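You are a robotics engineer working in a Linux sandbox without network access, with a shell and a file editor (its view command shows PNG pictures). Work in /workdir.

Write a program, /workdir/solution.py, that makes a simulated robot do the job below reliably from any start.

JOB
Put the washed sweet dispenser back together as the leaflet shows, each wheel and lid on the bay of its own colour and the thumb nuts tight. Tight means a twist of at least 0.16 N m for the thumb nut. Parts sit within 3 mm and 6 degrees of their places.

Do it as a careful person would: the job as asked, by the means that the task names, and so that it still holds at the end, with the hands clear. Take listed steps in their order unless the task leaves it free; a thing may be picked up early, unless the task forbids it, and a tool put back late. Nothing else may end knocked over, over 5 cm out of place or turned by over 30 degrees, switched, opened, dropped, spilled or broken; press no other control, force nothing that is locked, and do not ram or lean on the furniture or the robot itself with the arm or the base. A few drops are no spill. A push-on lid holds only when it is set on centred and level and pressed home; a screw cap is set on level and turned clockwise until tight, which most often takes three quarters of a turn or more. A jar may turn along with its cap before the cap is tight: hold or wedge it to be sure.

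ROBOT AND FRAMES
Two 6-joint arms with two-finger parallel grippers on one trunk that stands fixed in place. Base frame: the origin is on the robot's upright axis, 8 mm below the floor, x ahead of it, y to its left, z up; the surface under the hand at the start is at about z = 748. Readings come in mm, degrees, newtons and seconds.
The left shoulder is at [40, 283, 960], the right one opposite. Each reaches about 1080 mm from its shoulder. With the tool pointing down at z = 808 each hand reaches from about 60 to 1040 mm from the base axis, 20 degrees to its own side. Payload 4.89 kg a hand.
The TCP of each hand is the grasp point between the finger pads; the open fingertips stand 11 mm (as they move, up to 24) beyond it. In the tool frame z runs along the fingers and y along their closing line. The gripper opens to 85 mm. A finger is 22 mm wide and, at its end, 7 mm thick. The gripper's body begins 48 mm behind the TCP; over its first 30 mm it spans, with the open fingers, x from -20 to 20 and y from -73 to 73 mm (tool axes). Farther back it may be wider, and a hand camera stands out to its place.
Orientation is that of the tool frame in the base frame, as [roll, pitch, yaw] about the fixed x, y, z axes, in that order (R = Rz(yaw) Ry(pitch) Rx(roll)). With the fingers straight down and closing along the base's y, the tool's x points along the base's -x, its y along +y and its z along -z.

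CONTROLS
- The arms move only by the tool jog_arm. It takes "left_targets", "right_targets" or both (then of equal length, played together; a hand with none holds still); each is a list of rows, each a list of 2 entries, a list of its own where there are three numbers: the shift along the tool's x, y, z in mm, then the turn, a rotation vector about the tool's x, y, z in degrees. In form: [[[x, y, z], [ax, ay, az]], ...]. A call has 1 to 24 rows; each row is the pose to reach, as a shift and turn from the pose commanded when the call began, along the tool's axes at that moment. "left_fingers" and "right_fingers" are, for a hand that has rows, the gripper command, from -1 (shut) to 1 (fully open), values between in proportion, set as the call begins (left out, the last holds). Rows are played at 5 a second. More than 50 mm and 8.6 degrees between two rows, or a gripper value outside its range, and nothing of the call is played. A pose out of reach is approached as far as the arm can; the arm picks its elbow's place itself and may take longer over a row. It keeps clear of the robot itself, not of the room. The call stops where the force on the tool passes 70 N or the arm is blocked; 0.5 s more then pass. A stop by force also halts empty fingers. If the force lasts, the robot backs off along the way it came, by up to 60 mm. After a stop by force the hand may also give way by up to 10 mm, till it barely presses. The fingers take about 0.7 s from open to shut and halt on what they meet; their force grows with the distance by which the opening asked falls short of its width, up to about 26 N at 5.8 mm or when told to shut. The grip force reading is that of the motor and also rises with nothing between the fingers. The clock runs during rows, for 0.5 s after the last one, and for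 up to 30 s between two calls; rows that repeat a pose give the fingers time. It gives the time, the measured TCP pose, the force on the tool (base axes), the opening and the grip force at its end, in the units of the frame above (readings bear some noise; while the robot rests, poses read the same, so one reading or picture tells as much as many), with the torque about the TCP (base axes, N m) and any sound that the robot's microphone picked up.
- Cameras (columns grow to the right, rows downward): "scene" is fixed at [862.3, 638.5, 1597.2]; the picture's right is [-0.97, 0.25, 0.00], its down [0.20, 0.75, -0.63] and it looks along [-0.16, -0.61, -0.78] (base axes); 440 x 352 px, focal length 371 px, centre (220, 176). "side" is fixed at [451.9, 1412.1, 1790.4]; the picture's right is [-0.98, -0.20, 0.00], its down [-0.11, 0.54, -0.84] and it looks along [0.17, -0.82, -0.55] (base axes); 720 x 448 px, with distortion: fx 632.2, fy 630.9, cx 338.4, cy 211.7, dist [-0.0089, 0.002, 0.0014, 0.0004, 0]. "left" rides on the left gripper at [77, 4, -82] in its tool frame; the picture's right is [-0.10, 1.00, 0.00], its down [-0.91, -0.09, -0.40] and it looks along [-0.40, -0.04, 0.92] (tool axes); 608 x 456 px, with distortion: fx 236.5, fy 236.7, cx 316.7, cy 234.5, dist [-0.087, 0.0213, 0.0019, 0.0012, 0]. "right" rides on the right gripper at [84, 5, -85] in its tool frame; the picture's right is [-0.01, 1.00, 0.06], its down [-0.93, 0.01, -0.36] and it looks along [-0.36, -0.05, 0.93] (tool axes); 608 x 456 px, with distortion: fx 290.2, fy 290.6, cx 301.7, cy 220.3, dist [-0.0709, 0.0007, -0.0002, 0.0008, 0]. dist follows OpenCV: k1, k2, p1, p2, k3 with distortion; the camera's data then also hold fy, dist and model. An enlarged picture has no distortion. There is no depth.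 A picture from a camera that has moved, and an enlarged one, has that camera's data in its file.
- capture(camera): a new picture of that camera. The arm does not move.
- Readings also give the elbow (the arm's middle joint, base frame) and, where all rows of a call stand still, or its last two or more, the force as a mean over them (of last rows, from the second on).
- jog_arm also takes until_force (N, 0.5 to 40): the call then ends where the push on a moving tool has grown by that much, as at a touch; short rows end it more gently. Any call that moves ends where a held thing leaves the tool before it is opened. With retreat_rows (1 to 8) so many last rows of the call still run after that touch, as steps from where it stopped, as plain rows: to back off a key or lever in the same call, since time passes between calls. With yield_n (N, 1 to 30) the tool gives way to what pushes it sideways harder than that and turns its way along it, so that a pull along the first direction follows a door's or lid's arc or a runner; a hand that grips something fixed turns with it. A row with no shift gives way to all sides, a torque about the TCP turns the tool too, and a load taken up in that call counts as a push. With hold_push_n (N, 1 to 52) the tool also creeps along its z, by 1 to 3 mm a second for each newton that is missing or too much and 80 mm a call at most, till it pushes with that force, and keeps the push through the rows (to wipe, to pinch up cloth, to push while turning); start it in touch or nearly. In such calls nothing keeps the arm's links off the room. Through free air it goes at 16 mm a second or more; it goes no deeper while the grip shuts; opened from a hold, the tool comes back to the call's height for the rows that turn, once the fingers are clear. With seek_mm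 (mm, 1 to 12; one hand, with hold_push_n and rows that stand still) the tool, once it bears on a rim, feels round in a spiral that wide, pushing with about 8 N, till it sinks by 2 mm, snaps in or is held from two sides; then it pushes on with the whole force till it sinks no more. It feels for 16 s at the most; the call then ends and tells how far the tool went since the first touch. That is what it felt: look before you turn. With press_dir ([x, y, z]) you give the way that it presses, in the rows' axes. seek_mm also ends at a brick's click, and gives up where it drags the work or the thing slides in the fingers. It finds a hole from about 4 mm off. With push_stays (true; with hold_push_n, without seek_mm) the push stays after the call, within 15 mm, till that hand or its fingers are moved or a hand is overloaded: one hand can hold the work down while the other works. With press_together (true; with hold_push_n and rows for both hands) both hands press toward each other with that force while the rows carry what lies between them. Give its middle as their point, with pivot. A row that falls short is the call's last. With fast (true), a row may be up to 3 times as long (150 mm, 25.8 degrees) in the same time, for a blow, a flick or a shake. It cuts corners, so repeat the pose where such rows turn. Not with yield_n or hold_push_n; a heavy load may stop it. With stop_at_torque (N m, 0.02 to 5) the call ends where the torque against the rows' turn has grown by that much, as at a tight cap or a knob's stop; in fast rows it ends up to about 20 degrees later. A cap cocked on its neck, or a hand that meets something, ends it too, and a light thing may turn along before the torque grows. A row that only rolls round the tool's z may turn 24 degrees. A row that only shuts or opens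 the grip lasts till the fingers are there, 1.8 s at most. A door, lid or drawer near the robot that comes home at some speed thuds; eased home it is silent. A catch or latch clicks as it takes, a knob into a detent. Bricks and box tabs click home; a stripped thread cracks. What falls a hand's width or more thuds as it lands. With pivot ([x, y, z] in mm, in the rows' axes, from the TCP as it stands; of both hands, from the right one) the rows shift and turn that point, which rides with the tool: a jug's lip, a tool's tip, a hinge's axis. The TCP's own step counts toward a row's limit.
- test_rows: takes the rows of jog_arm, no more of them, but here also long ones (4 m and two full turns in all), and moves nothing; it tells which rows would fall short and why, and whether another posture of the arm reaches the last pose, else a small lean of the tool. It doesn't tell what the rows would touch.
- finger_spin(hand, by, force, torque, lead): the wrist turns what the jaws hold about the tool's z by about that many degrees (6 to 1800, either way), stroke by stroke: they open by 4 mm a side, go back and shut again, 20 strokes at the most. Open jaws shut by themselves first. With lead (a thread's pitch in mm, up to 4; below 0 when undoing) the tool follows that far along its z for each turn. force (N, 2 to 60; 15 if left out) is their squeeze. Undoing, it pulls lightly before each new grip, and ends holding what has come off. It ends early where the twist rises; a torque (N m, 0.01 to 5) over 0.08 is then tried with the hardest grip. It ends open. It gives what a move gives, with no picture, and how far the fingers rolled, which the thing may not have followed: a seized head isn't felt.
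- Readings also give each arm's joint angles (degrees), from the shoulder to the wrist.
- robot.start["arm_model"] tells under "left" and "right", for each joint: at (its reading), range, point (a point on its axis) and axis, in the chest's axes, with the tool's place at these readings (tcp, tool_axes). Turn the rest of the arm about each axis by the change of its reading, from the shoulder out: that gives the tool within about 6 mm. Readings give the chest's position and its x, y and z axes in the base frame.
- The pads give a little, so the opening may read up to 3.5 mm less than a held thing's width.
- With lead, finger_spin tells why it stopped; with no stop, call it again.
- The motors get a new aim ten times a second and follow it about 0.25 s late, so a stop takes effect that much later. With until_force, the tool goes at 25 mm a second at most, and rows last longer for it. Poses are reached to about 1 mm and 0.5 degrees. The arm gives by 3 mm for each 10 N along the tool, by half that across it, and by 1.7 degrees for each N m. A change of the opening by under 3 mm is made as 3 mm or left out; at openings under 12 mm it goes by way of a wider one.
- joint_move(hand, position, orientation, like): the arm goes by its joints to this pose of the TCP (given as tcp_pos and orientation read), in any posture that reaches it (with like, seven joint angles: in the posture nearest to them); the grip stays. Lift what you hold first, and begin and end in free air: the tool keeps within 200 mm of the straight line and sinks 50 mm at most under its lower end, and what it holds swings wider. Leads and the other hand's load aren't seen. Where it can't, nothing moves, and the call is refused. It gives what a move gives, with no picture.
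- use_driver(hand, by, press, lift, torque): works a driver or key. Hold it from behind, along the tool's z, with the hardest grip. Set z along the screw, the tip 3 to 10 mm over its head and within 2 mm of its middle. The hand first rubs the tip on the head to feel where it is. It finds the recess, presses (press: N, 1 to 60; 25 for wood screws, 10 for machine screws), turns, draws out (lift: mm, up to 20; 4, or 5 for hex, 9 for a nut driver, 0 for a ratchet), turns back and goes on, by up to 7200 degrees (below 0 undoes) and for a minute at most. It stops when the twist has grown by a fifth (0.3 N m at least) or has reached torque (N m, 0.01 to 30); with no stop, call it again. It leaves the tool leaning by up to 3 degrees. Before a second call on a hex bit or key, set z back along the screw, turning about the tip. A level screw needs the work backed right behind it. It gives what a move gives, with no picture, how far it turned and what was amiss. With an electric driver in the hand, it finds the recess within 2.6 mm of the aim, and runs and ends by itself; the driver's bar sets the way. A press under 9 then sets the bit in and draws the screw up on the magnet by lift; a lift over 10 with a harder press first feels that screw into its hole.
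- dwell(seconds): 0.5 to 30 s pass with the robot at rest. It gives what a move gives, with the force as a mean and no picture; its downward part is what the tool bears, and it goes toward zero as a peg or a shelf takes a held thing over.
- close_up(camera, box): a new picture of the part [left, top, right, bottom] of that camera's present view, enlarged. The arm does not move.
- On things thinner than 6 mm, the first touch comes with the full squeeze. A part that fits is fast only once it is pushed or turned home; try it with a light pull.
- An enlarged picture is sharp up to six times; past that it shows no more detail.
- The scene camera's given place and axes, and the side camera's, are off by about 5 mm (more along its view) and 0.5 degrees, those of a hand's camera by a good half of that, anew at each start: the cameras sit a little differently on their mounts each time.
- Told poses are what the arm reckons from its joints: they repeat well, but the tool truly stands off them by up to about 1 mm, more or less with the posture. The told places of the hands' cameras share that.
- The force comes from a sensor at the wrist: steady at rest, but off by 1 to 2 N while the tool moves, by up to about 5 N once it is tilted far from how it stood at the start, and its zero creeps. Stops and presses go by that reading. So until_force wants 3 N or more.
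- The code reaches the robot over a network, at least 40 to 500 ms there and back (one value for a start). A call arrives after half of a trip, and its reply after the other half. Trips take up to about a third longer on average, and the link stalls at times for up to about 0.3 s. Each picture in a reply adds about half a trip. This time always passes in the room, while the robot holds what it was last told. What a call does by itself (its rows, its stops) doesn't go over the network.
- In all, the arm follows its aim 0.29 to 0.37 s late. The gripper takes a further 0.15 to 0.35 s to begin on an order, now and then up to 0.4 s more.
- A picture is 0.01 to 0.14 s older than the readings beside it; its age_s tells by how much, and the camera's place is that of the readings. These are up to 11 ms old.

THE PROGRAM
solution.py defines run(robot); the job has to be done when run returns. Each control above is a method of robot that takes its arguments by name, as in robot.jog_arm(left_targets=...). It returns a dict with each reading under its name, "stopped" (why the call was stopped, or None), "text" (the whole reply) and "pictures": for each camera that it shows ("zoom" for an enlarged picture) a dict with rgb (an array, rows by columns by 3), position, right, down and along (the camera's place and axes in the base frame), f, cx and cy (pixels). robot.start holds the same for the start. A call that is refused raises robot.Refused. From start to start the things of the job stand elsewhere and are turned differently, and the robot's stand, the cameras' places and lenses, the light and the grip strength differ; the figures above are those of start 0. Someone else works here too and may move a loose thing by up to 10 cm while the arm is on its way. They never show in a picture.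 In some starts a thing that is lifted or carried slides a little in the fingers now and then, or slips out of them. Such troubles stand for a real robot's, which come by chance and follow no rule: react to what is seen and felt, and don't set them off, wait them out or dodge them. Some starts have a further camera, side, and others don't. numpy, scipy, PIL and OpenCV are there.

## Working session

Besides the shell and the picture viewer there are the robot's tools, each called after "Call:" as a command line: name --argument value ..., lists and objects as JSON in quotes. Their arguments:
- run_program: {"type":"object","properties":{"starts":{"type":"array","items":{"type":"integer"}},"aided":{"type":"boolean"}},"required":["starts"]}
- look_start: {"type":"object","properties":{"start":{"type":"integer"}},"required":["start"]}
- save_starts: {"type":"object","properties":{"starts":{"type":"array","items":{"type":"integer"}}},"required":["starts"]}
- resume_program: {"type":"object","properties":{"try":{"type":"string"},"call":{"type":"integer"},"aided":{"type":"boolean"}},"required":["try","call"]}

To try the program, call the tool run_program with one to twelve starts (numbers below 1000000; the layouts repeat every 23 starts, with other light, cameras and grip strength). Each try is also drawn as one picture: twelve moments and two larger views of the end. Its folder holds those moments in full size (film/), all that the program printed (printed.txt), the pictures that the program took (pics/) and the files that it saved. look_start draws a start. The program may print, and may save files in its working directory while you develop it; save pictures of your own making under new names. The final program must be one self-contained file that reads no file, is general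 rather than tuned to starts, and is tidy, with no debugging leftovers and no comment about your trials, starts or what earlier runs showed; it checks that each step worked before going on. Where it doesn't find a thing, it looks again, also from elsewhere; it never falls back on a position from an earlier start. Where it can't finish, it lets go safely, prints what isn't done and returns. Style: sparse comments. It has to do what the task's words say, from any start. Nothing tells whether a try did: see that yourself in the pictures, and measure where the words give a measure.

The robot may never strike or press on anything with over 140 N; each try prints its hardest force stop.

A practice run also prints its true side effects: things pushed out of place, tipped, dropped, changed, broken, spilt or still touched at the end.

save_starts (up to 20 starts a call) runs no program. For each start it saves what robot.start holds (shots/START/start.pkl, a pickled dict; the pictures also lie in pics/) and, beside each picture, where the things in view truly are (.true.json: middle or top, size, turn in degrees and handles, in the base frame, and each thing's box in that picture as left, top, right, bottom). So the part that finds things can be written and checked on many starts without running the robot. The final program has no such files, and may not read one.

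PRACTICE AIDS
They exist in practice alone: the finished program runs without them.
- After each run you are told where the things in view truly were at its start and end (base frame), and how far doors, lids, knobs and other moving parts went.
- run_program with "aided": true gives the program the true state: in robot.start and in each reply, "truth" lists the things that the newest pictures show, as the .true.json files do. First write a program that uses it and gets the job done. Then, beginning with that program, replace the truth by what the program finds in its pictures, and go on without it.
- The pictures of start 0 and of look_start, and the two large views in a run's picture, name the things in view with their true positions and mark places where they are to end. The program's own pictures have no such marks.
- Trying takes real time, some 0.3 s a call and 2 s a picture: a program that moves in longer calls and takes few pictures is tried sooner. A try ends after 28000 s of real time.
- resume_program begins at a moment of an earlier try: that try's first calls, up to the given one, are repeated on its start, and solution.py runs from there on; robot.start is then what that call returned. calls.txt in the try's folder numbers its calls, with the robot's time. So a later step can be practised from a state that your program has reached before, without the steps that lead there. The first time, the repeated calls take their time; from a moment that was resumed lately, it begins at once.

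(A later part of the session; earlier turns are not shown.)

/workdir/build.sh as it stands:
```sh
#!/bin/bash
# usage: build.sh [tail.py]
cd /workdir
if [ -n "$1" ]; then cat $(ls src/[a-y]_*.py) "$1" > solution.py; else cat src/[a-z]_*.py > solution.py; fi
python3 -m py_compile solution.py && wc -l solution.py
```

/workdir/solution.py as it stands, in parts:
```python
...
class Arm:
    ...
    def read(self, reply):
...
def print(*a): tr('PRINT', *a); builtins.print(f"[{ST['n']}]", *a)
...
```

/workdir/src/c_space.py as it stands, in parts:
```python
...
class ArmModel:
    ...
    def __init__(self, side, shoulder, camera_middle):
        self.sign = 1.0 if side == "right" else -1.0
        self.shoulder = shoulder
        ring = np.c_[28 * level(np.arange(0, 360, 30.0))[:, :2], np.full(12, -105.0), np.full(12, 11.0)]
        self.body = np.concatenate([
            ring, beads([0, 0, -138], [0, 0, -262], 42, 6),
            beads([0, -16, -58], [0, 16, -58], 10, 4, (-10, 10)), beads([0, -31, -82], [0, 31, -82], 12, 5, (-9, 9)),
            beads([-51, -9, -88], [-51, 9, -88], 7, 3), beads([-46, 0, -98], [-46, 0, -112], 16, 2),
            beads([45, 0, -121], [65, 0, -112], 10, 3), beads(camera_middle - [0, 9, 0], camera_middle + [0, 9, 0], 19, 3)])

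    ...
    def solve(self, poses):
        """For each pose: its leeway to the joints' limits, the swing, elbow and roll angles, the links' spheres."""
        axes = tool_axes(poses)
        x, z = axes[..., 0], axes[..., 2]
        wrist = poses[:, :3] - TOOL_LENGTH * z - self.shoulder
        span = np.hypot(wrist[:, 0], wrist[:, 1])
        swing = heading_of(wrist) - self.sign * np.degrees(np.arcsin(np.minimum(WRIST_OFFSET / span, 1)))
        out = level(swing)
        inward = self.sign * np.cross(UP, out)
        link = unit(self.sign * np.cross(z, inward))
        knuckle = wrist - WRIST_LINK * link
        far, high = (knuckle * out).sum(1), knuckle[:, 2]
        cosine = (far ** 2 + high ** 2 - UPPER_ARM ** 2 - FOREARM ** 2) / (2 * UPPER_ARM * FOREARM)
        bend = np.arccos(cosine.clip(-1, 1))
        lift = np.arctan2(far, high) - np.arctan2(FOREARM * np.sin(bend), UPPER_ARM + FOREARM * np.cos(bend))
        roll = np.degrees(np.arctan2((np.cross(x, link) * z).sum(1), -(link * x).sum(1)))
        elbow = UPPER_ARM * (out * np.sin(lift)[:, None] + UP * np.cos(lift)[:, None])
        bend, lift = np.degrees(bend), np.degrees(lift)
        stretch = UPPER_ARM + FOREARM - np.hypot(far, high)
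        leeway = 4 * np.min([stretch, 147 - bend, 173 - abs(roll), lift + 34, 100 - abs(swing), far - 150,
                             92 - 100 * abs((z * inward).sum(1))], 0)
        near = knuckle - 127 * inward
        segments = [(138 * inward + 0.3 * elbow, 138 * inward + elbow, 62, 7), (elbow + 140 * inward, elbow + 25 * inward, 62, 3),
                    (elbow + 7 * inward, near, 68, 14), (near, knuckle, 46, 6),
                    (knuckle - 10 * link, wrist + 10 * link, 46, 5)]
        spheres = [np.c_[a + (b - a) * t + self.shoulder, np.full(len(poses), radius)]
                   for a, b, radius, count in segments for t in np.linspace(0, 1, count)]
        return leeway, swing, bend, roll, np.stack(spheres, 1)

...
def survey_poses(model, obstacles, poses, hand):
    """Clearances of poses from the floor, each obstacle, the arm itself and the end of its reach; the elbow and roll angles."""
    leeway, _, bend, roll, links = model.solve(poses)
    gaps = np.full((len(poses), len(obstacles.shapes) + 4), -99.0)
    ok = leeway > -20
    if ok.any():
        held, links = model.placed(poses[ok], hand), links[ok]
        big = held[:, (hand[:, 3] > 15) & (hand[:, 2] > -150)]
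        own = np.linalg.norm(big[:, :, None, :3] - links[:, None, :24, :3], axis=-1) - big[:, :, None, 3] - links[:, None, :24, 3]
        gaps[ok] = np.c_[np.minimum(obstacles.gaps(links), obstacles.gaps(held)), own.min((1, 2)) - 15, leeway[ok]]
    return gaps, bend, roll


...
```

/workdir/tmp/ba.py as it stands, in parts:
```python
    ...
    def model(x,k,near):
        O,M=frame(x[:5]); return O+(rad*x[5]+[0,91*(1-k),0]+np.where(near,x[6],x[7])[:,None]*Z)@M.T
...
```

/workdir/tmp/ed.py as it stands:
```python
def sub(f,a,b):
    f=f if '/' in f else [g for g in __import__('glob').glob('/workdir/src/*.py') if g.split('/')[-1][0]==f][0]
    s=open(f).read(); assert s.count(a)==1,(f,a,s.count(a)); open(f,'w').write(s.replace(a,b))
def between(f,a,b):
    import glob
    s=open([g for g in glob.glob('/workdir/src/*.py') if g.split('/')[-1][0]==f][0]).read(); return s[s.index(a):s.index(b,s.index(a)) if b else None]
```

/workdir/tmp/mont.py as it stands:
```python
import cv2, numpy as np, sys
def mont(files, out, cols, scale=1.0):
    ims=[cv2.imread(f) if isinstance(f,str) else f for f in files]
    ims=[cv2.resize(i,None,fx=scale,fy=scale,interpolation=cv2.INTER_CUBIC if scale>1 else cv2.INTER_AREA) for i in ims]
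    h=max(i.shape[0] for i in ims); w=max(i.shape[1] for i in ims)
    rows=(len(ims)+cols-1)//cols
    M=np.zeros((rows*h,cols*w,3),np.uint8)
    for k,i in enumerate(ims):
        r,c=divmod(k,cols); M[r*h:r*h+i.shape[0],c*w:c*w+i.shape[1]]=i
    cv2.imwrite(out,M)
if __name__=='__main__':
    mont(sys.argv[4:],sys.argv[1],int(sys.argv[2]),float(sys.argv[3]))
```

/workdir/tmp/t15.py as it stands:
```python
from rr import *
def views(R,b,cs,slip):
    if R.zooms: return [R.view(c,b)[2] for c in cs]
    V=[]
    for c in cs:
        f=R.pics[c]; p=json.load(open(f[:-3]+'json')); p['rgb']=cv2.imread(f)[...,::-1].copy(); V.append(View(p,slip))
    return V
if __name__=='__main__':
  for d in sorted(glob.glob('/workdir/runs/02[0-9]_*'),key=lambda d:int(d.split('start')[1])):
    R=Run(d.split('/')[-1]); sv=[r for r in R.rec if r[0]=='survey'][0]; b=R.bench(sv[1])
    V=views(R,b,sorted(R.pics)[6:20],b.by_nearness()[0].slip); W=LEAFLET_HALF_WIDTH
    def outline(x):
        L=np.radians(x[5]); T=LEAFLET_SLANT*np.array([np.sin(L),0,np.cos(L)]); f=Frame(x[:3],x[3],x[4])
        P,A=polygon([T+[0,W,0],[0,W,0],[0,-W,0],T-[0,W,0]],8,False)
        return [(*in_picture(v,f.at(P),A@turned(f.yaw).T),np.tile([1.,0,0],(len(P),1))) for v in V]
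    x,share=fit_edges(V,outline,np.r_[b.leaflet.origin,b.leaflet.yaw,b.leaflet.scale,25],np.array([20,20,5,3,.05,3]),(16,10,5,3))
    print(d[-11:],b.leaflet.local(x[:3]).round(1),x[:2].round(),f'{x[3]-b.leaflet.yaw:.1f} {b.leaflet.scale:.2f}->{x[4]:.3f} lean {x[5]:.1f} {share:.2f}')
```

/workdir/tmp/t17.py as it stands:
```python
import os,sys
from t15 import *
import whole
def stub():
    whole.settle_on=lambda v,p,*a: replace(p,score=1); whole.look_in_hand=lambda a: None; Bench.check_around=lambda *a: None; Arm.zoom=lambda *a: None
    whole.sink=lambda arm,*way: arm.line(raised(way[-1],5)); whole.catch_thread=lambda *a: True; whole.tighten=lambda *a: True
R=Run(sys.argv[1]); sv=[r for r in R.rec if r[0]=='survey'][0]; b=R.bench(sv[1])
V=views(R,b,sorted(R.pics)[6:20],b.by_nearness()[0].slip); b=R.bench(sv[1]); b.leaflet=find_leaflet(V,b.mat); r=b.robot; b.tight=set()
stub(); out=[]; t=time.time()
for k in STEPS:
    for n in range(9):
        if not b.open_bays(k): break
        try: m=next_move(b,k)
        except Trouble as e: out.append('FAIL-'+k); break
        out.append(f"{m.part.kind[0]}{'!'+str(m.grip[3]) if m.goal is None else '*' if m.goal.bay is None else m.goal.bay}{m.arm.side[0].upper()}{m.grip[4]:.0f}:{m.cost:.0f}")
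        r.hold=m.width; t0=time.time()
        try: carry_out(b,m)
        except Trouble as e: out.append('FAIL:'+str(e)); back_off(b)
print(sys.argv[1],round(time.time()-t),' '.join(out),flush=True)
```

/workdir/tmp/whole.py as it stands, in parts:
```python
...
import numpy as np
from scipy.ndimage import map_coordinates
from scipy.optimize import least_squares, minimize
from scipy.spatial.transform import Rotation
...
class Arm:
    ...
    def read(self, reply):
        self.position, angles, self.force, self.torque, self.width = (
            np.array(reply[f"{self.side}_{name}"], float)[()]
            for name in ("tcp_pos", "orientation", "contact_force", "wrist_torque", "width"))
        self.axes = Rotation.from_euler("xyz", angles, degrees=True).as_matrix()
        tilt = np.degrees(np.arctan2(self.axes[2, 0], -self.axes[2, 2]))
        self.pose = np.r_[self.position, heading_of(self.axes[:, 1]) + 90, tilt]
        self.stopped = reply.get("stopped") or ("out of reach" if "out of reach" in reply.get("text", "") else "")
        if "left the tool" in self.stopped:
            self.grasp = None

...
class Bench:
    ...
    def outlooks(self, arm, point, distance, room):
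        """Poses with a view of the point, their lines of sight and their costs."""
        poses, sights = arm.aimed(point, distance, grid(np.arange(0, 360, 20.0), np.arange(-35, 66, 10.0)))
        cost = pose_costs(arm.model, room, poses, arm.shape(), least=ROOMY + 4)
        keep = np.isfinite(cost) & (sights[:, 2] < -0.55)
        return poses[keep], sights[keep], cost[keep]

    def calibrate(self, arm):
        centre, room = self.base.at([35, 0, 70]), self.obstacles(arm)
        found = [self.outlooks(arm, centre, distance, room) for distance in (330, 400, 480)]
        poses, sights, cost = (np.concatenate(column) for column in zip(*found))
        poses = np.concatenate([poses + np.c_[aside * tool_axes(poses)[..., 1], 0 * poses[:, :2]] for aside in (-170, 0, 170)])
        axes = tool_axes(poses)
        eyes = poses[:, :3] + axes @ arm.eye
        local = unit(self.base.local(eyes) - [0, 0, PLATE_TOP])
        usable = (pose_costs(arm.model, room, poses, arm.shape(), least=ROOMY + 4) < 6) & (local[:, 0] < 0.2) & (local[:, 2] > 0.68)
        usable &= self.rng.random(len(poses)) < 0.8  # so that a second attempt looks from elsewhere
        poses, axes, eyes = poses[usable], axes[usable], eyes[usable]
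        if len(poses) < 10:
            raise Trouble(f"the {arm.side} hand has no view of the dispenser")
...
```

```bash
cd /workdir/tmp; cat > e12.py <<'EOF'
from ed import *
sub('c',"""(elbow + 7 * inward, near, 68, 14), (near, knuckle, 46, 6),
                    (knuckle - 10 * link, wrist + 10 * link, 46, 5)]
""","""(elbow + 7 * inward, near, 67, 14), (near, knuckle, 46, 6), (knuckle, wrist, 46, 5)]
        segments += [(cap, cap, 54, 1) for cap in (near - 22 * inward, knuckle - 22 * link, wrist - 22 * z)]
""")
sub('c',"np.full(len(poses), radius)]\n","np.full(len(poses), radius + self.caution)]\n")
sub('c',"self.shoulder = shoulder\n","self.shoulder, self.caution = shoulder, 0.0\n")
sub('c',"own.min((1, 2)) - 15,","own.min((1, 2)) + 6,")
sub('d',"""        self.stopped = reply.get("stopped") or ("out of reach" if "out of reach" in reply.get("text", "") else "")
""","""        mishaps = [words for words in ("out of reach", "leant on something") if words in reply.get("text", "")]
        self.stopped = reply.get("stopped") or ", ".join(mishaps)
        self.model.caution += 4 * ("leant on something" in mishaps)
""")
EOF
python3 e12.py; cat src.py | head -20; (for r in 020_start5 020_start14 020_start1 020_start0 020_start7 020_start13 020_start3 024_start2 024_start4 025_start121; do python3 t17.py $r; done > p1.txt 2>&1 &  for r in 025_start123 025_start124 025_start127 025_start130 026_start131 026_start132 026_start133 026_start134 026_start125 026_start126; do python3 t17.py $r; done > p2.txt 2>&1 ; wait; cat p1.txt p2.txt)
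```

```text
import sys,pickle,json,time,glob; sys.path.insert(0,'/workdir/tmp')
_files=sorted(glob.glob('/workdir/src/[a-z]_*.py'))
import os; _t=f'/workdir/tmp/w{os.getpid()}'; _f=open(_t,'w'); _f.write(''.join(open(f).read() for f in _files)); _f.close(); os.replace(_t,'/workdir/tmp/whole.py')
from whole import *
from mont import mont
np.set_printoptions(suppress=True,linewidth=200,precision=2)
def draw(view,uv,col=(255,0,255),im=None,k=1):
    if im is None: im=cv2.resize(view.rgb[...,::-1],None,fx=k,fy=k,interpolation=cv2.INTER_CUBIC)
    for p in np.reshape(uv,(-1,2)):
        if abs(p).max()<5000: cv2.circle(im,tuple((((p+.5)*k-.5)*8).round().astype(int).tolist()),8,col,-1,cv2.LINE_AA,3)
    return im
NAMES={'catch cup':'cup','spout':'spout','portion wheel':'wheel','hopper':'hopper','hopper lid':'lid','thumb nut':'nut'}
def truth(s):
    T={}
    for f in glob.glob(f'/workdir/shots/{s%23}/pics/*.true.json'):
        for t in json.load(open(f))['things']: T[(t['name'],tuple(t['centre']))]=t
    out=[]
    for t in T.values():
        k=NAMES[t['name']]; foot=np.array(t['centre'][:2]+t['foot_top_z'][:1]); yaw=t['yaw']
        if k=='spout': yaw+=90; foot=foot-5.5*level(np.array(yaw))
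Traceback (most recent call last):
  File "/workdir/tmp/t17.py", line 7, in <module>
    R=Run(sys.argv[1]); sv=[r for r in R.rec if r[0]=='survey'][0]; b=R.bench(sv[1])
                                                                      ~~~~~~~^^^^^^^
  File "/workdir/tmp/rr.py", line 16, in bench
    b=Bench.__new__(Bench); b.robot,b.rng=r,np.random.default_rng(0); b.arms=[Arm(r,x) for x in('right','left')]
                                                                              ~~~^^^^^
  File "/workdir/tmp/whole.py", line 623, in __init__
    self.read(robot.start)
    ~~~~~~~~~^^^^^^^^^^^^^
  File "/workdir/tmp/whole.py", line 642, in read
    self.model.caution += 4 * ("leant on something" in mishaps)
    ^^^^^^^^^^
AttributeError: 'Arm' object has no attribute 'model'
Traceback (most recent call last):
  File "/workdir/tmp/t17.py", line 7, in <module>
    R=Run(sys.argv[1]); sv=[r for r in R.rec if r[0]=='survey'][0]; b=R.bench(sv[1])
                                                                      ~~~~~~~^^^^^^^
  File "/workdir/tmp/rr.py", line 16, in bench
    b=Bench.__new__(Bench); b.robot,b.rng=r,np.random.default_rng(0); b.arms=[Arm(r,x) for x in('right','left')]
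                                                                              ~~~^^^^^
  File "/workdir/tmp/whole.py", line 623, in __init__
    self.read(robot.start)
    ~~~~~~~~~^^^^^^^^^^^^^
  File "/workdir/tmp/whole.py", line 642, in read
    self.model.caution += 4 * ("leant on something" in mishaps)
    ^^^^^^^^^^
AttributeError: 'Arm' object has no attribute 'model'
Traceback (most recent call last):
  File "/workdir/tmp/t17.py", line 7, in <module>
    R=Run(sys.argv[1]); sv=[r for r in R.rec if r[0]=='survey'][0]; b=R.bench(sv[1])
                                                                      ~~~~~~~^^^^^^^
  File "/workdir/tmp/rr.py", line 16, in bench
    b=Bench.__new__(Bench); b.robot,b.rng=r,np.random.default_rng(0); b.arms=[Arm(r,x) for x in('right','left')]
                                                                              ~~~^^^^^
  File "/workdir/tmp/whole.py", line 623, in __init__
    self.read(robot.start)
    ~~~~~~~~~^^^^^^^^^^^^^
  File "/workdir/tmp/whole.py", line 642, in read
    self.model.caution += 4 * ("leant on something" in mishaps)
    ^^^^^^^^^^
AttributeError: 'Arm' object has no attribute 'model'
Traceback (most recent call last):
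  File "/workdir/tmp/t17.py", line 7, in <module>
    R=Run(sys.argv[1]); sv=[r for r in R.rec if r[0]=='survey'][0]; b=R.bench(sv[1])
                                                                      ~~~~~~~^^^^^^^
  File "/workdir/tmp/rr.py", line 16, in bench
    b=Bench.__new__(Bench); b.robot,b.rng=r,np.random.default_rng(0); b.arms=[Arm(r,x) for x in('right','left')]
                                                                              ~~~^^^^^
  File "/workdir/tmp/whole.py", line 623, in __init__
    self.read(robot.start)
    ~~~~~~~~~^^^^^^^^^^^^^
  File "/workdir/tmp/whole.py", line 642, in read
    self.model.caution += 4 * ("leant on something" in mishaps)
    ^^^^^^^^^^
AttributeError: 'Arm' object has no attribute 'model'
Traceback (most recent call last):
  File "/workdir/tmp/t17.py", line 7, in <module>
    R=Run(sys.argv[1]); sv=[r for r in R.rec if r[0]=='survey'][0]; b=R.bench(sv[1])
                                                                      ~~~~~~~^^^^^^^
  File "/workdir/tmp/rr.py", line 16, in bench
    b=Bench.__new__(Bench); b.robot,b.rng=r,np.random.default_rng(0); b.arms=[Arm(r,x) for x in('right','left')]
                                                                              ~~~^^^^^
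  File "/workdir/tmp/whole.py", line 623, in __init__
    self.read(robot.start)
    ~~~~~~~~~^^^^^^^^^^^^^
  File "/workdir/tmp/whole.py", line 642, in read
    self.model.caution += 4 * ("leant on something" in mishaps)
    ^^^^^^^^^^
AttributeError: 'Arm' object has no attribute 'model'
Traceback (most recent call last):
  File "/workdir/tmp/t17.py", line 7, in <module>
    R=Run(sys.argv[1]); sv=[r for r in R.rec if r[0]=='survey'][0]; b=R.bench(sv[1])
                                                                      ~~~~~~~^^^^^^^
  File "/workdir/tmp/rr.py", line 16, in bench
    b=Bench.__new__(Bench); b.robot,b.rng=r,np.random.default_rng(0); b.arms=[Arm(r,x) for x in('right','left')]
                                                                              ~~~^^^^^
  File "/workdir/tmp/whole.py", line 623, in __init__
    self.read(robot.start)
    ~~~~~~~~~^^^^^^^^^^^^^
  File "/workdir/tmp/whole.py", line 642, in read
    self.model.caution += 4 * ("leant on something" in mishaps)
    ^^^^^^^^^^
AttributeError: 'Arm' object has no attribute 'model'
Traceback (most recent call last):
  File "/workdir/tmp/t17.py", line 7, in <module>
    R=Run(sys.argv[1]); sv=[r for r in R.rec if r[0]=='survey'][0]; b=R.bench(sv[1])
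                                                                      ~~~~~~~^^^^^^^
  File "/workdir/tmp/rr.py", line 16, in bench
    b=Bench.__new__(Bench); b.robot,b.rng=r,np.random.default_rng(0); b.arms=[Arm(r,x) for x in('right','left')]
                                                                              ~~~^^^^^
  File "/workdir/tmp/whole.py", line 623, in __init__
    self.read(robot.start)
    ~~~~~~~~~^^^^^^^^^^^^^
  File "/workdir/tmp/whole.py", line 642, in read
    self.model.caution += 4 * ("leant on something" in mishaps)
    ^^^^^^^^^^
AttributeError: 'Arm' object has no attribute 'model'
Traceback (most recent call last):
  File "/workdir/tmp/t17.py", line 7, in <module>
    R=Run(sys.argv[1]); sv=[r for r in R.rec if r[0]=='survey'][0]; b=R.bench(sv[1])
                                                                      ~~~~~~~^^^^^^^
  File "/workdir/tmp/rr.py", line 16, in bench
    b=Bench.__new__(Bench); b.robot,b.rng=r,np.random.default_rng(0); b.arms=[Arm(r,x) for x in('right','left')]
                                                                              ~~~^^^^^
  File "/workdir/tmp/whole.py", line 623, in __init__
    self.read(robot.start)
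    ~~~~~~~~~^^^^^^^^^^^^^
  File "/workdir/tmp/whole.py", line 642, in read
    self.model.caution += 4 * ("leant on something" in mishaps)
    ^^^^^^^^^^
AttributeError: 'Arm' object has no attribute 'model'
Traceback (most recent call last):
  File "/workdir/tmp/t17.py", line 7, in <module>
    R=Run(sys.argv[1]); sv=[r for r in R.rec if r[0]=='survey'][0]; b=R.bench(sv[1])
                                                                      ~~~~~~~^^^^^^^
  File "/workdir/tmp/rr.py", line 16, in bench
    b=Bench.__new__(Bench); b.robot,b.rng=r,np.random.default_rng(0); b.arms=[Arm(r,x) for x in('right','left')]
                                                                              ~~~^^^^^
  File "/workdir/tmp/whole.py", line 623, in __init__
    self.read(robot.start)
    ~~~~~~~~~^^^^^^^^^^^^^
  File "/workdir/tmp/whole.py", line 642, in read
    self.model.caution += 4 * ("leant on something" in mishaps)
    ^^^^^^^^^^
AttributeError: 'Arm' object has no attribute 'model'
Traceback (most recent call last):
  File "/workdir/tmp/t17.py", line 7, in <module>
    R=Run(sys.argv[1]); sv=[r for r in R.rec if r[0]=='survey'][0]; b=R.bench(sv[1])
                                                                      ~~~~~~~^^^^^^^
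  File "/workdir/tmp/rr.py", line 16, in bench
    b=Bench.__new__(Bench); b.robot,b.rng=r,np.random.default_rng(0); b.arms=[Arm(r,x) for x in('right','left')]
                                                                              ~~~^^^^^
  File "/workdir/tmp/whole.py", line 623, in __init__
    self.read(robot.start)
    ~~~~~~~~~^^^^^^^^^^^^^
  File "/workdir/tmp/whole.py", line 642, in read
    self.model.caution += 4 * ("leant on something" in mishaps)
    ^^^^^^^^^^
AttributeError: 'Arm' object has no attribute 'model'
Traceback (most recent call last):
  File "/workdir/tmp/t17.py", line 7, in <module>
    R=Run(sys.argv[1]); sv=[r for r in R.rec if r[0]=='survey'][0]; b=R.bench(sv[1])
                                                                      ~~~~~~~^^^^^^^
  File "/workdir/tmp/rr.py", line 16, in bench
    b=Bench.__new__(Bench); b.robot,b.rng=r,np.random.default_rng(0); b.arms=[Arm(r,x) for x in('right','left')]
                                                                              ~~~^^^^^
  File "/workdir/tmp/whole.py", line 623, in __init__
    self.read(robot.start)
    ~~~~~~~~~^^^^^^^^^^^^^
  File "/workdir/tmp/whole.py", line 642, in read
    self.model.caution += 4 * ("leant on something" in mishaps)
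    ^^^^^^^^^^
AttributeError: 'Arm' object has no attribute 'model'
Traceback (most recent call last):
  File "/workdir/tmp/t17.py", line 7, in <module>
    R=Run(sys.argv[1]); sv=[r for r in R.rec if r[0]=='survey'][0]; b=R.bench(sv[1])
                                                                      ~~~~~~~^^^^^^^
  File "/workdir/tmp/rr.py", line 16, in bench
    b=Bench.__new__(Bench); b.robot,b.rng=r,np.random.default_rng(0); b.arms=[Arm(r,x) for x in('right','left')]
                                                                              ~~~^^^^^
  File "/workdir/tmp/whole.py", line 623, in __init__
    self.read(robot.start)
    ~~~~~~~~~^^^^^^^^^^^^^
  File "/workdir/tmp/whole.py", line 642, in read
    self.model.caution += 4 * ("leant on something" in mishaps)
    ^^^^^^^^^^
AttributeError: 'Arm' object has no attribute 'model'
Traceback (most recent call last):
  File "/workdir/tmp/t17.py", line 7, in <module>
    R=Run(sys.argv[1]); sv=[r for r in R.rec if r[0]=='survey'][0]; b=R.bench(sv[1])
                                                                      ~~~~~~~^^^^^^^
  File "/workdir/tmp/rr.py", line 16, in bench
    b=Bench.__new__(Bench); b.robot,b.rng=r,np.random.default_rng(0); b.arms=[Arm(r,x) for x in('right','left')]
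                                                                              ~~~^^^^^
  File "/workdir/tmp/whole.py", line 623, in __init__
    self.read(robot.start)
    ~~~~~~~~~^^^^^^^^^^^^^
  File "/workdir/tmp/whole.py", line 642, in read
    self.model.caution += 4 * ("leant on something" in mishaps)
    ^^^^^^^^^^
AttributeError: 'Arm' object has no attribute 'model'
Traceback (most recent call last):
  File "/workdir/tmp/t17.py", line 7, in <module>
    R=Run(sys.argv[1]); sv=[r for r in R.rec if r[0]=='survey'][0]; b=R.bench(sv[1])
                                                                      ~~~~~~~^^^^^^^
  File "/workdir/tmp/rr.py", line 16, in bench
    b=Bench.__new__(Bench); b.robot,b.rng=r,np.random.default_rng(0); b.arms=[Arm(r,x) for x in('right','left')]
                                                                              ~~~^^^^^
  File "/workdir/tmp/whole.py", line 623, in __init__
    self.read(robot.start)
    ~~~~~~~~~^^^^^^^^^^^^^
  File "/workdir/tmp/whole.py", line 642, in read
    self.model.caution += 4 * ("leant on something" in mishaps)
    ^^^^^^^^^^
AttributeError: 'Arm' object has no attribute 'model'
Traceback (most recent call last):
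  File "/workdir/tmp/t17.py", line 7, in <module>
    R=Run(sys.argv[1]); sv=[r for r in R.rec if r[0]=='survey'][0]; b=R.bench(sv[1])
                                                                      ~~~~~~~^^^^^^^
  File "/workdir/tmp/rr.py", line 16, in bench
    b=Bench.__new__(Bench); b.robot,b.rng=r,np.random.default_rng(0); b.arms=[Arm(r,x) for x in('right','left')]
                                                                              ~~~^^^^^
  File "/workdir/tmp/whole.py", line 623, in __init__
    self.read(robot.start)
    ~~~~~~~~~^^^^^^^^^^^^^
  File "/workdir/tmp/whole.py", line 642, in read
    self.model.caution += 4 * ("leant on something" in mishaps)
    ^^^^^^^^^^
AttributeError: 'Arm' object has no attribute 'model'
Traceback (most recent call last):
  File "/workdir/tmp/t17.py", line 7, in <module>
    R=Run(sys.argv[1]); sv=[r for r in R.rec if r[0]=='survey'][0]; b=R.bench(sv[1])
                                                                      ~~~~~~~^^^^^^^
  File "/workdir/tmp/rr.py", line 16, in bench
    b=Bench.__new__(Bench); b.robot,b.rng=r,np.random.default_rng(0); b.arms=[Arm(r,x) for x in('right','left')]
                                                                              ~~~^^^^^
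  File "/workdir/tmp/whole.py", line 623, in __init__
    self.read(robot.start)
    ~~~~~~~~~^^^^^^^^^^^^^
  File "/workdir/tmp/whole.py", line 642, in read
    self.model.caution += 4 * ("leant on something" in mishaps)
    ^^^^^^^^^^
AttributeError: 'Arm' object has no attribute 'model'
Traceback (most recent call last):
  File "/workdir/tmp/t17.py", line 7, in <module>
    R=Run(sys.argv[1]); sv=[r for r in R.rec if r[0]=='survey'][0]; b=R.bench(sv[1])
                                                                      ~~~~~~~^^^^^^^
  File "/workdir/tmp/rr.py", line 16, in bench
    b=Bench.__new__(Bench); b.robot,b.rng=r,np.random.default_rng(0); b.arms=[Arm(r,x) for x in('right','left')]
                                                                              ~~~^^^^^
  File "/workdir/tmp/whole.py", line 623, in __init__
    self.read(robot.start)
    ~~~~~~~~~^^^^^^^^^^^^^
  File "/workdir/tmp/whole.py", line 642, in read
    self.model.caution += 4 * ("leant on something" in mishaps)
    ^^^^^^^^^^
AttributeError: 'Arm' object has no attribute 'model'
Traceback (most recent call last):
  File "/workdir/tmp/t17.py", line 7, in <module>
    R=Run(sys.argv[1]); sv=[r for r in R.rec if r[0]=='survey'][0]; b=R.bench(sv[1])
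                                                                      ~~~~~~~^^^^^^^
  File "/workdir/tmp/rr.py", line 16, in bench
    b=Bench.__new__(Bench); b.robot,b.rng=r,np.random.default_rng(0); b.arms=[Arm(r,x) for x in('right','left')]
                                                                              ~~~^^^^^
  File "/workdir/tmp/whole.py", line 623, in __init__
    self.read(robot.start)
    ~~~~~~~~~^^^^^^^^^^^^^
  File "/workdir/tmp/whole.py", line 642, in read
    self.model.caution += 4 * ("leant on something" in mishaps)
    ^^^^^^^^^^
AttributeError: 'Arm' object has no attribute 'model'
Traceback (most recent call last):
  File "/workdir/tmp/t17.py", line 7, in <module>
    R=Run(sys.argv[1]); sv=[r for r in R.rec if r[0]=='survey'][0]; b=R.bench(sv[1])
                                                                      ~~~~~~~^^^^^^^
  File "/workdir/tmp/rr.py", line 16, in bench
    b=Bench.__new__(Bench); b.robot,b.rng=r,np.random.default_rng(0); b.arms=[Arm(r,x) for x in('right','left')]
                                                                              ~~~^^^^^
  File "/workdir/tmp/whole.py", line 623, in __init__
    self.read(robot.start)
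    ~~~~~~~~~^^^^^^^^^^^^^
  File "/workdir/tmp/whole.py", line 642, in read
    self.model.caution += 4 * ("leant on something" in mishaps)
    ^^^^^^^^^^
AttributeError: 'Arm' object has no attribute 'model'
Traceback (most recent call last):
  File "/workdir/tmp/t17.py", line 7, in <module>
    R=Run(sys.argv[1]); sv=[r for r in R.rec if r[0]=='survey'][0]; b=R.bench(sv[1])
                                                                      ~~~~~~~^^^^^^^
  File "/workdir/tmp/rr.py", line 16, in bench
    b=Bench.__new__(Bench); b.robot,b.rng=r,np.random.default_rng(0); b.arms=[Arm(r,x) for x in('right','left')]
                                                                              ~~~^^^^^
  File "/workdir/tmp/whole.py", line 623, in __init__
    self.read(robot.start)
    ~~~~~~~~~^^^^^^^^^^^^^
  File "/workdir/tmp/whole.py", line 642, in read
    self.model.caution += 4 * ("leant on something" in mishaps)
    ^^^^^^^^^^
AttributeError: 'Arm' object has no attribute 'model'
```

```bash
cd /workdir/tmp && cat > e13.py <<'EOF'
from ed import *
sub('d',"""        self.model.caution += 4 * ("leant on something" in mishaps)
""","""        if "leant on something" in mishaps:
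            self.model.caution += 4
""")
EOF
python3 e13.py; cat > planall.sh <<'EOF'
cd /workdir/tmp
for r in 020_start5 020_start14 020_start1 020_start0 020_start7 020_start13 020_start3 024_start2 024_start4 025_start121; do python3 t17.py $r 2>&1 | tail -1; done > p1.txt &
for r in 025_start123 025_start124 025_start127 025_start130 026_start131 026_start132 026_start133 026_start134 026_start125 026_start126; do python3 t17.py $r 2>&1 | tail -1; done > p2.txt; wait; cat p1.txt p2.txt | sed -E 's/ [cshl][0-2][LR]-?[0-9]+:[0-9]( |$)/\1/g; s/ [cshl][0-2][LR]-?[0-9]+:[0-9]( |$)/\1/g'
EOF
OMP_NUM_THREADS=1 bash planall.sh
```

```text
020_start5 48 h!200.0R-12:0 c!160.0R-42:18 s*L-12:9 w2R30:8 w1R30:9 w0R30:14 l0L-6:3 n0R0:6 n2L0:6 n*L-12:11 n1L0:6
020_start14 48 s2L-12:7 s!345.0L-24:9 w2R60:14 w1R54:13 w0R54:15 l2R6:2 n2R0:6 n0L0:6 n1L-12:26
020_start1 44 s0R-12:6 s!85.0R12:2 s*R6:8 w2L54:10 w*R6:15 w0L54:11 w*R30:16 w1L54:11 l2R6:2 n0R0:6 n2R0:6 n1R0:11
020_start0 61 s1L-12:6 s!350.0R6:7 w2L54:12 w1R54:13 w0R54:21 l1R-6:2 n2R0:6 n1R-18:26 n0L-18:26
020_start7 26 s1R-12:7 w1R54:15 w2R54:16 w0R54:23 l1R6:2 n2R0:6 n1R0:6 n0R0:6
020_start13 28 s2R-12:7 w2R30:8 w0R30:8 w1R30:11 l0R-6:2 n2L0:6 n0R0:6 n1R0:6
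020_start3 28 s2R-12:6 w2R54:11 w0R54:14 w1R54:12 l0R-6:2 n0R0:6 n2R0:9 n*R12:12 n1R0:6
024_start2 33 s2L-12:6 w0L54:10 w2R60:13 w1R54:17 l2R6:2 n2L0:6 n0L0:6 n1L0:6
024_start4 38 s2L-12:7 w0L30:8 w2L30:9 w1L30:12 h0L60:22 n2R0:6 n1R0:11 n0L-18:26
025_start121 25 s0R-12:6 w0L30:9 w1L30:10 w2R54:11 l2R-6:2 n0R0:6 n2R0:6 n1R0:7
025_start123 33 s0R-12:7 s1L-12:11 w2L30:9 w0L30:9 w1R30:11 l1L-18:3 n1R0:6 n2R0:6 n0R-12:26
025_start124 36 s1R-12:6 w2R54:12 w*L48:22 w0L54:12 w*L12:17 w1R54:13 l1L-6:2 n0L0:6 n1L0:6 n2L0:16
025_start127 38 s2L-12:6 w1L30:10 w2L30:12 w0L30:13 l0L6:2 n1L0:6 n2L0:6 n0L0:6
025_start130 32 s0L-12:7 s1L-12:12 w1L30:8 w0L30:8 w2L36:14 l2L-6:3 n0L0:6 n2L0:7 n1R0:7
026_start131 34 s2R-12:6 w0L54:11 w1L54:13 w*R12:15 w2R54:11 l0R-6:2 n1R0:6 n0R0:6 n*R-12:12 n2R0:6
026_start132 36 s0L-12:6 s1L-12:11 w2L54:11 w1L48:15 w*R12:14 w0L54:11 l0L-6:2 n1L0:6 n2L0:6 n0L0:7
026_start133 36 s0R-18:8 w2L30:8 w1L30:10 w0L42:10 l2R-12:3 n0L0:7 n1L0:7 n2L-12:26
026_start134 33 s1R-12:7 w0L30:8 w2L30:8 w*R-18:15 w1L30:9 l0L-12:3 n1L0:6 n2L0:7 n0R0:8
026_start125 32 s1R-12:9 s2R-12:10 w0L30:9 w2R30:9 w1L30:11 l2R-6:3 n1L0:6 n0L0:6 n2L0:6
026_start126 35 s2L-12:8 s*R-12:10 w2R30:9 w0L30:9 w1L30:12 l0L-6:3 n0L0:7 n2R0:11 n*R-12:12 n1L0:7
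```

```bash
cd /workdir/tmp && cat > e14.py <<'EOF'
from ed import *
sub('d',"""            self.model.caution += 4
""","""            print(f"The {self.side} arm has touched something and will keep farther off.")
            self.model.caution += 4
""")
EOF
python3 e14.py; cd ..; ./build.sh; python3 - <<'EOF'
import ast,re,collections
s=open('/workdir/solution.py').read(); t=ast.parse(s)
words=collections.Counter(re.findall(r'\w+',s))
names={n.name for n in ast.walk(t) if isinstance(n,(ast.FunctionDef,ast.ClassDef))}|{n.id for n in ast.walk(t) if isinstance(n,ast.Name) and isinstance(n.ctx,ast.Store)}|{n.attr for n in ast.walk(t) if isinstance(n,ast.Attribute) and isinstance(n.ctx,ast.Store)}|{a.asname or a.name for n in ast.walk(t) if isinstance(n,(ast.Import,ast.ImportFrom)) for a in n.names}
print([n for n in names if words[n]<2])
for f in ast.walk(t):
    if isinstance(f,ast.FunctionDef):
        st={n.id for n in ast.walk(f) if isinstance(n,ast.Name) and isinstance(n.ctx,ast.Store)}|{a.arg for a in f.args.args}; ld={n.id for n in ast.walk(f) if isinstance(n,ast.Name) and isinstance(n.ctx,ast.Load)}
        if st-ld-{'_','self'}: print(f.name,st-ld-{'_','self'})
print(sorted(len(l) for l in s.split('\n'))[-12:], sum(len(l)>120 for l in s.split('\n')))
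EOF
```

```text
1916 solution.py
['minimize', 'map_coordinates']
calibrate {'cost', 'sights'}
[131, 132, 132, 133, 133, 134, 137, 139, 139, 139, 139, 140] 35
```

```bash
cd /workdir/tmp && cat > e15.py <<'EOF'
from ed import *
sub('a',"from scipy.ndimage import map_coordinates\n","")
sub('a',"least_squares, minimize","least_squares")
sub('g',"""        found = [self.outlooks(arm, centre, distance, room) for distance in (330, 400, 480)]
        poses, sights, cost = (np.concatenate(column) for column in zip(*found))
""","""        poses = np.concatenate([self.outlooks(arm, centre, distance, room)[0] for distance in (330, 400, 480)])
""")
EOF
python3 e15.py; cd ..; ./build.sh tmp/x_trace.py
```

```text
1988 solution.py
```

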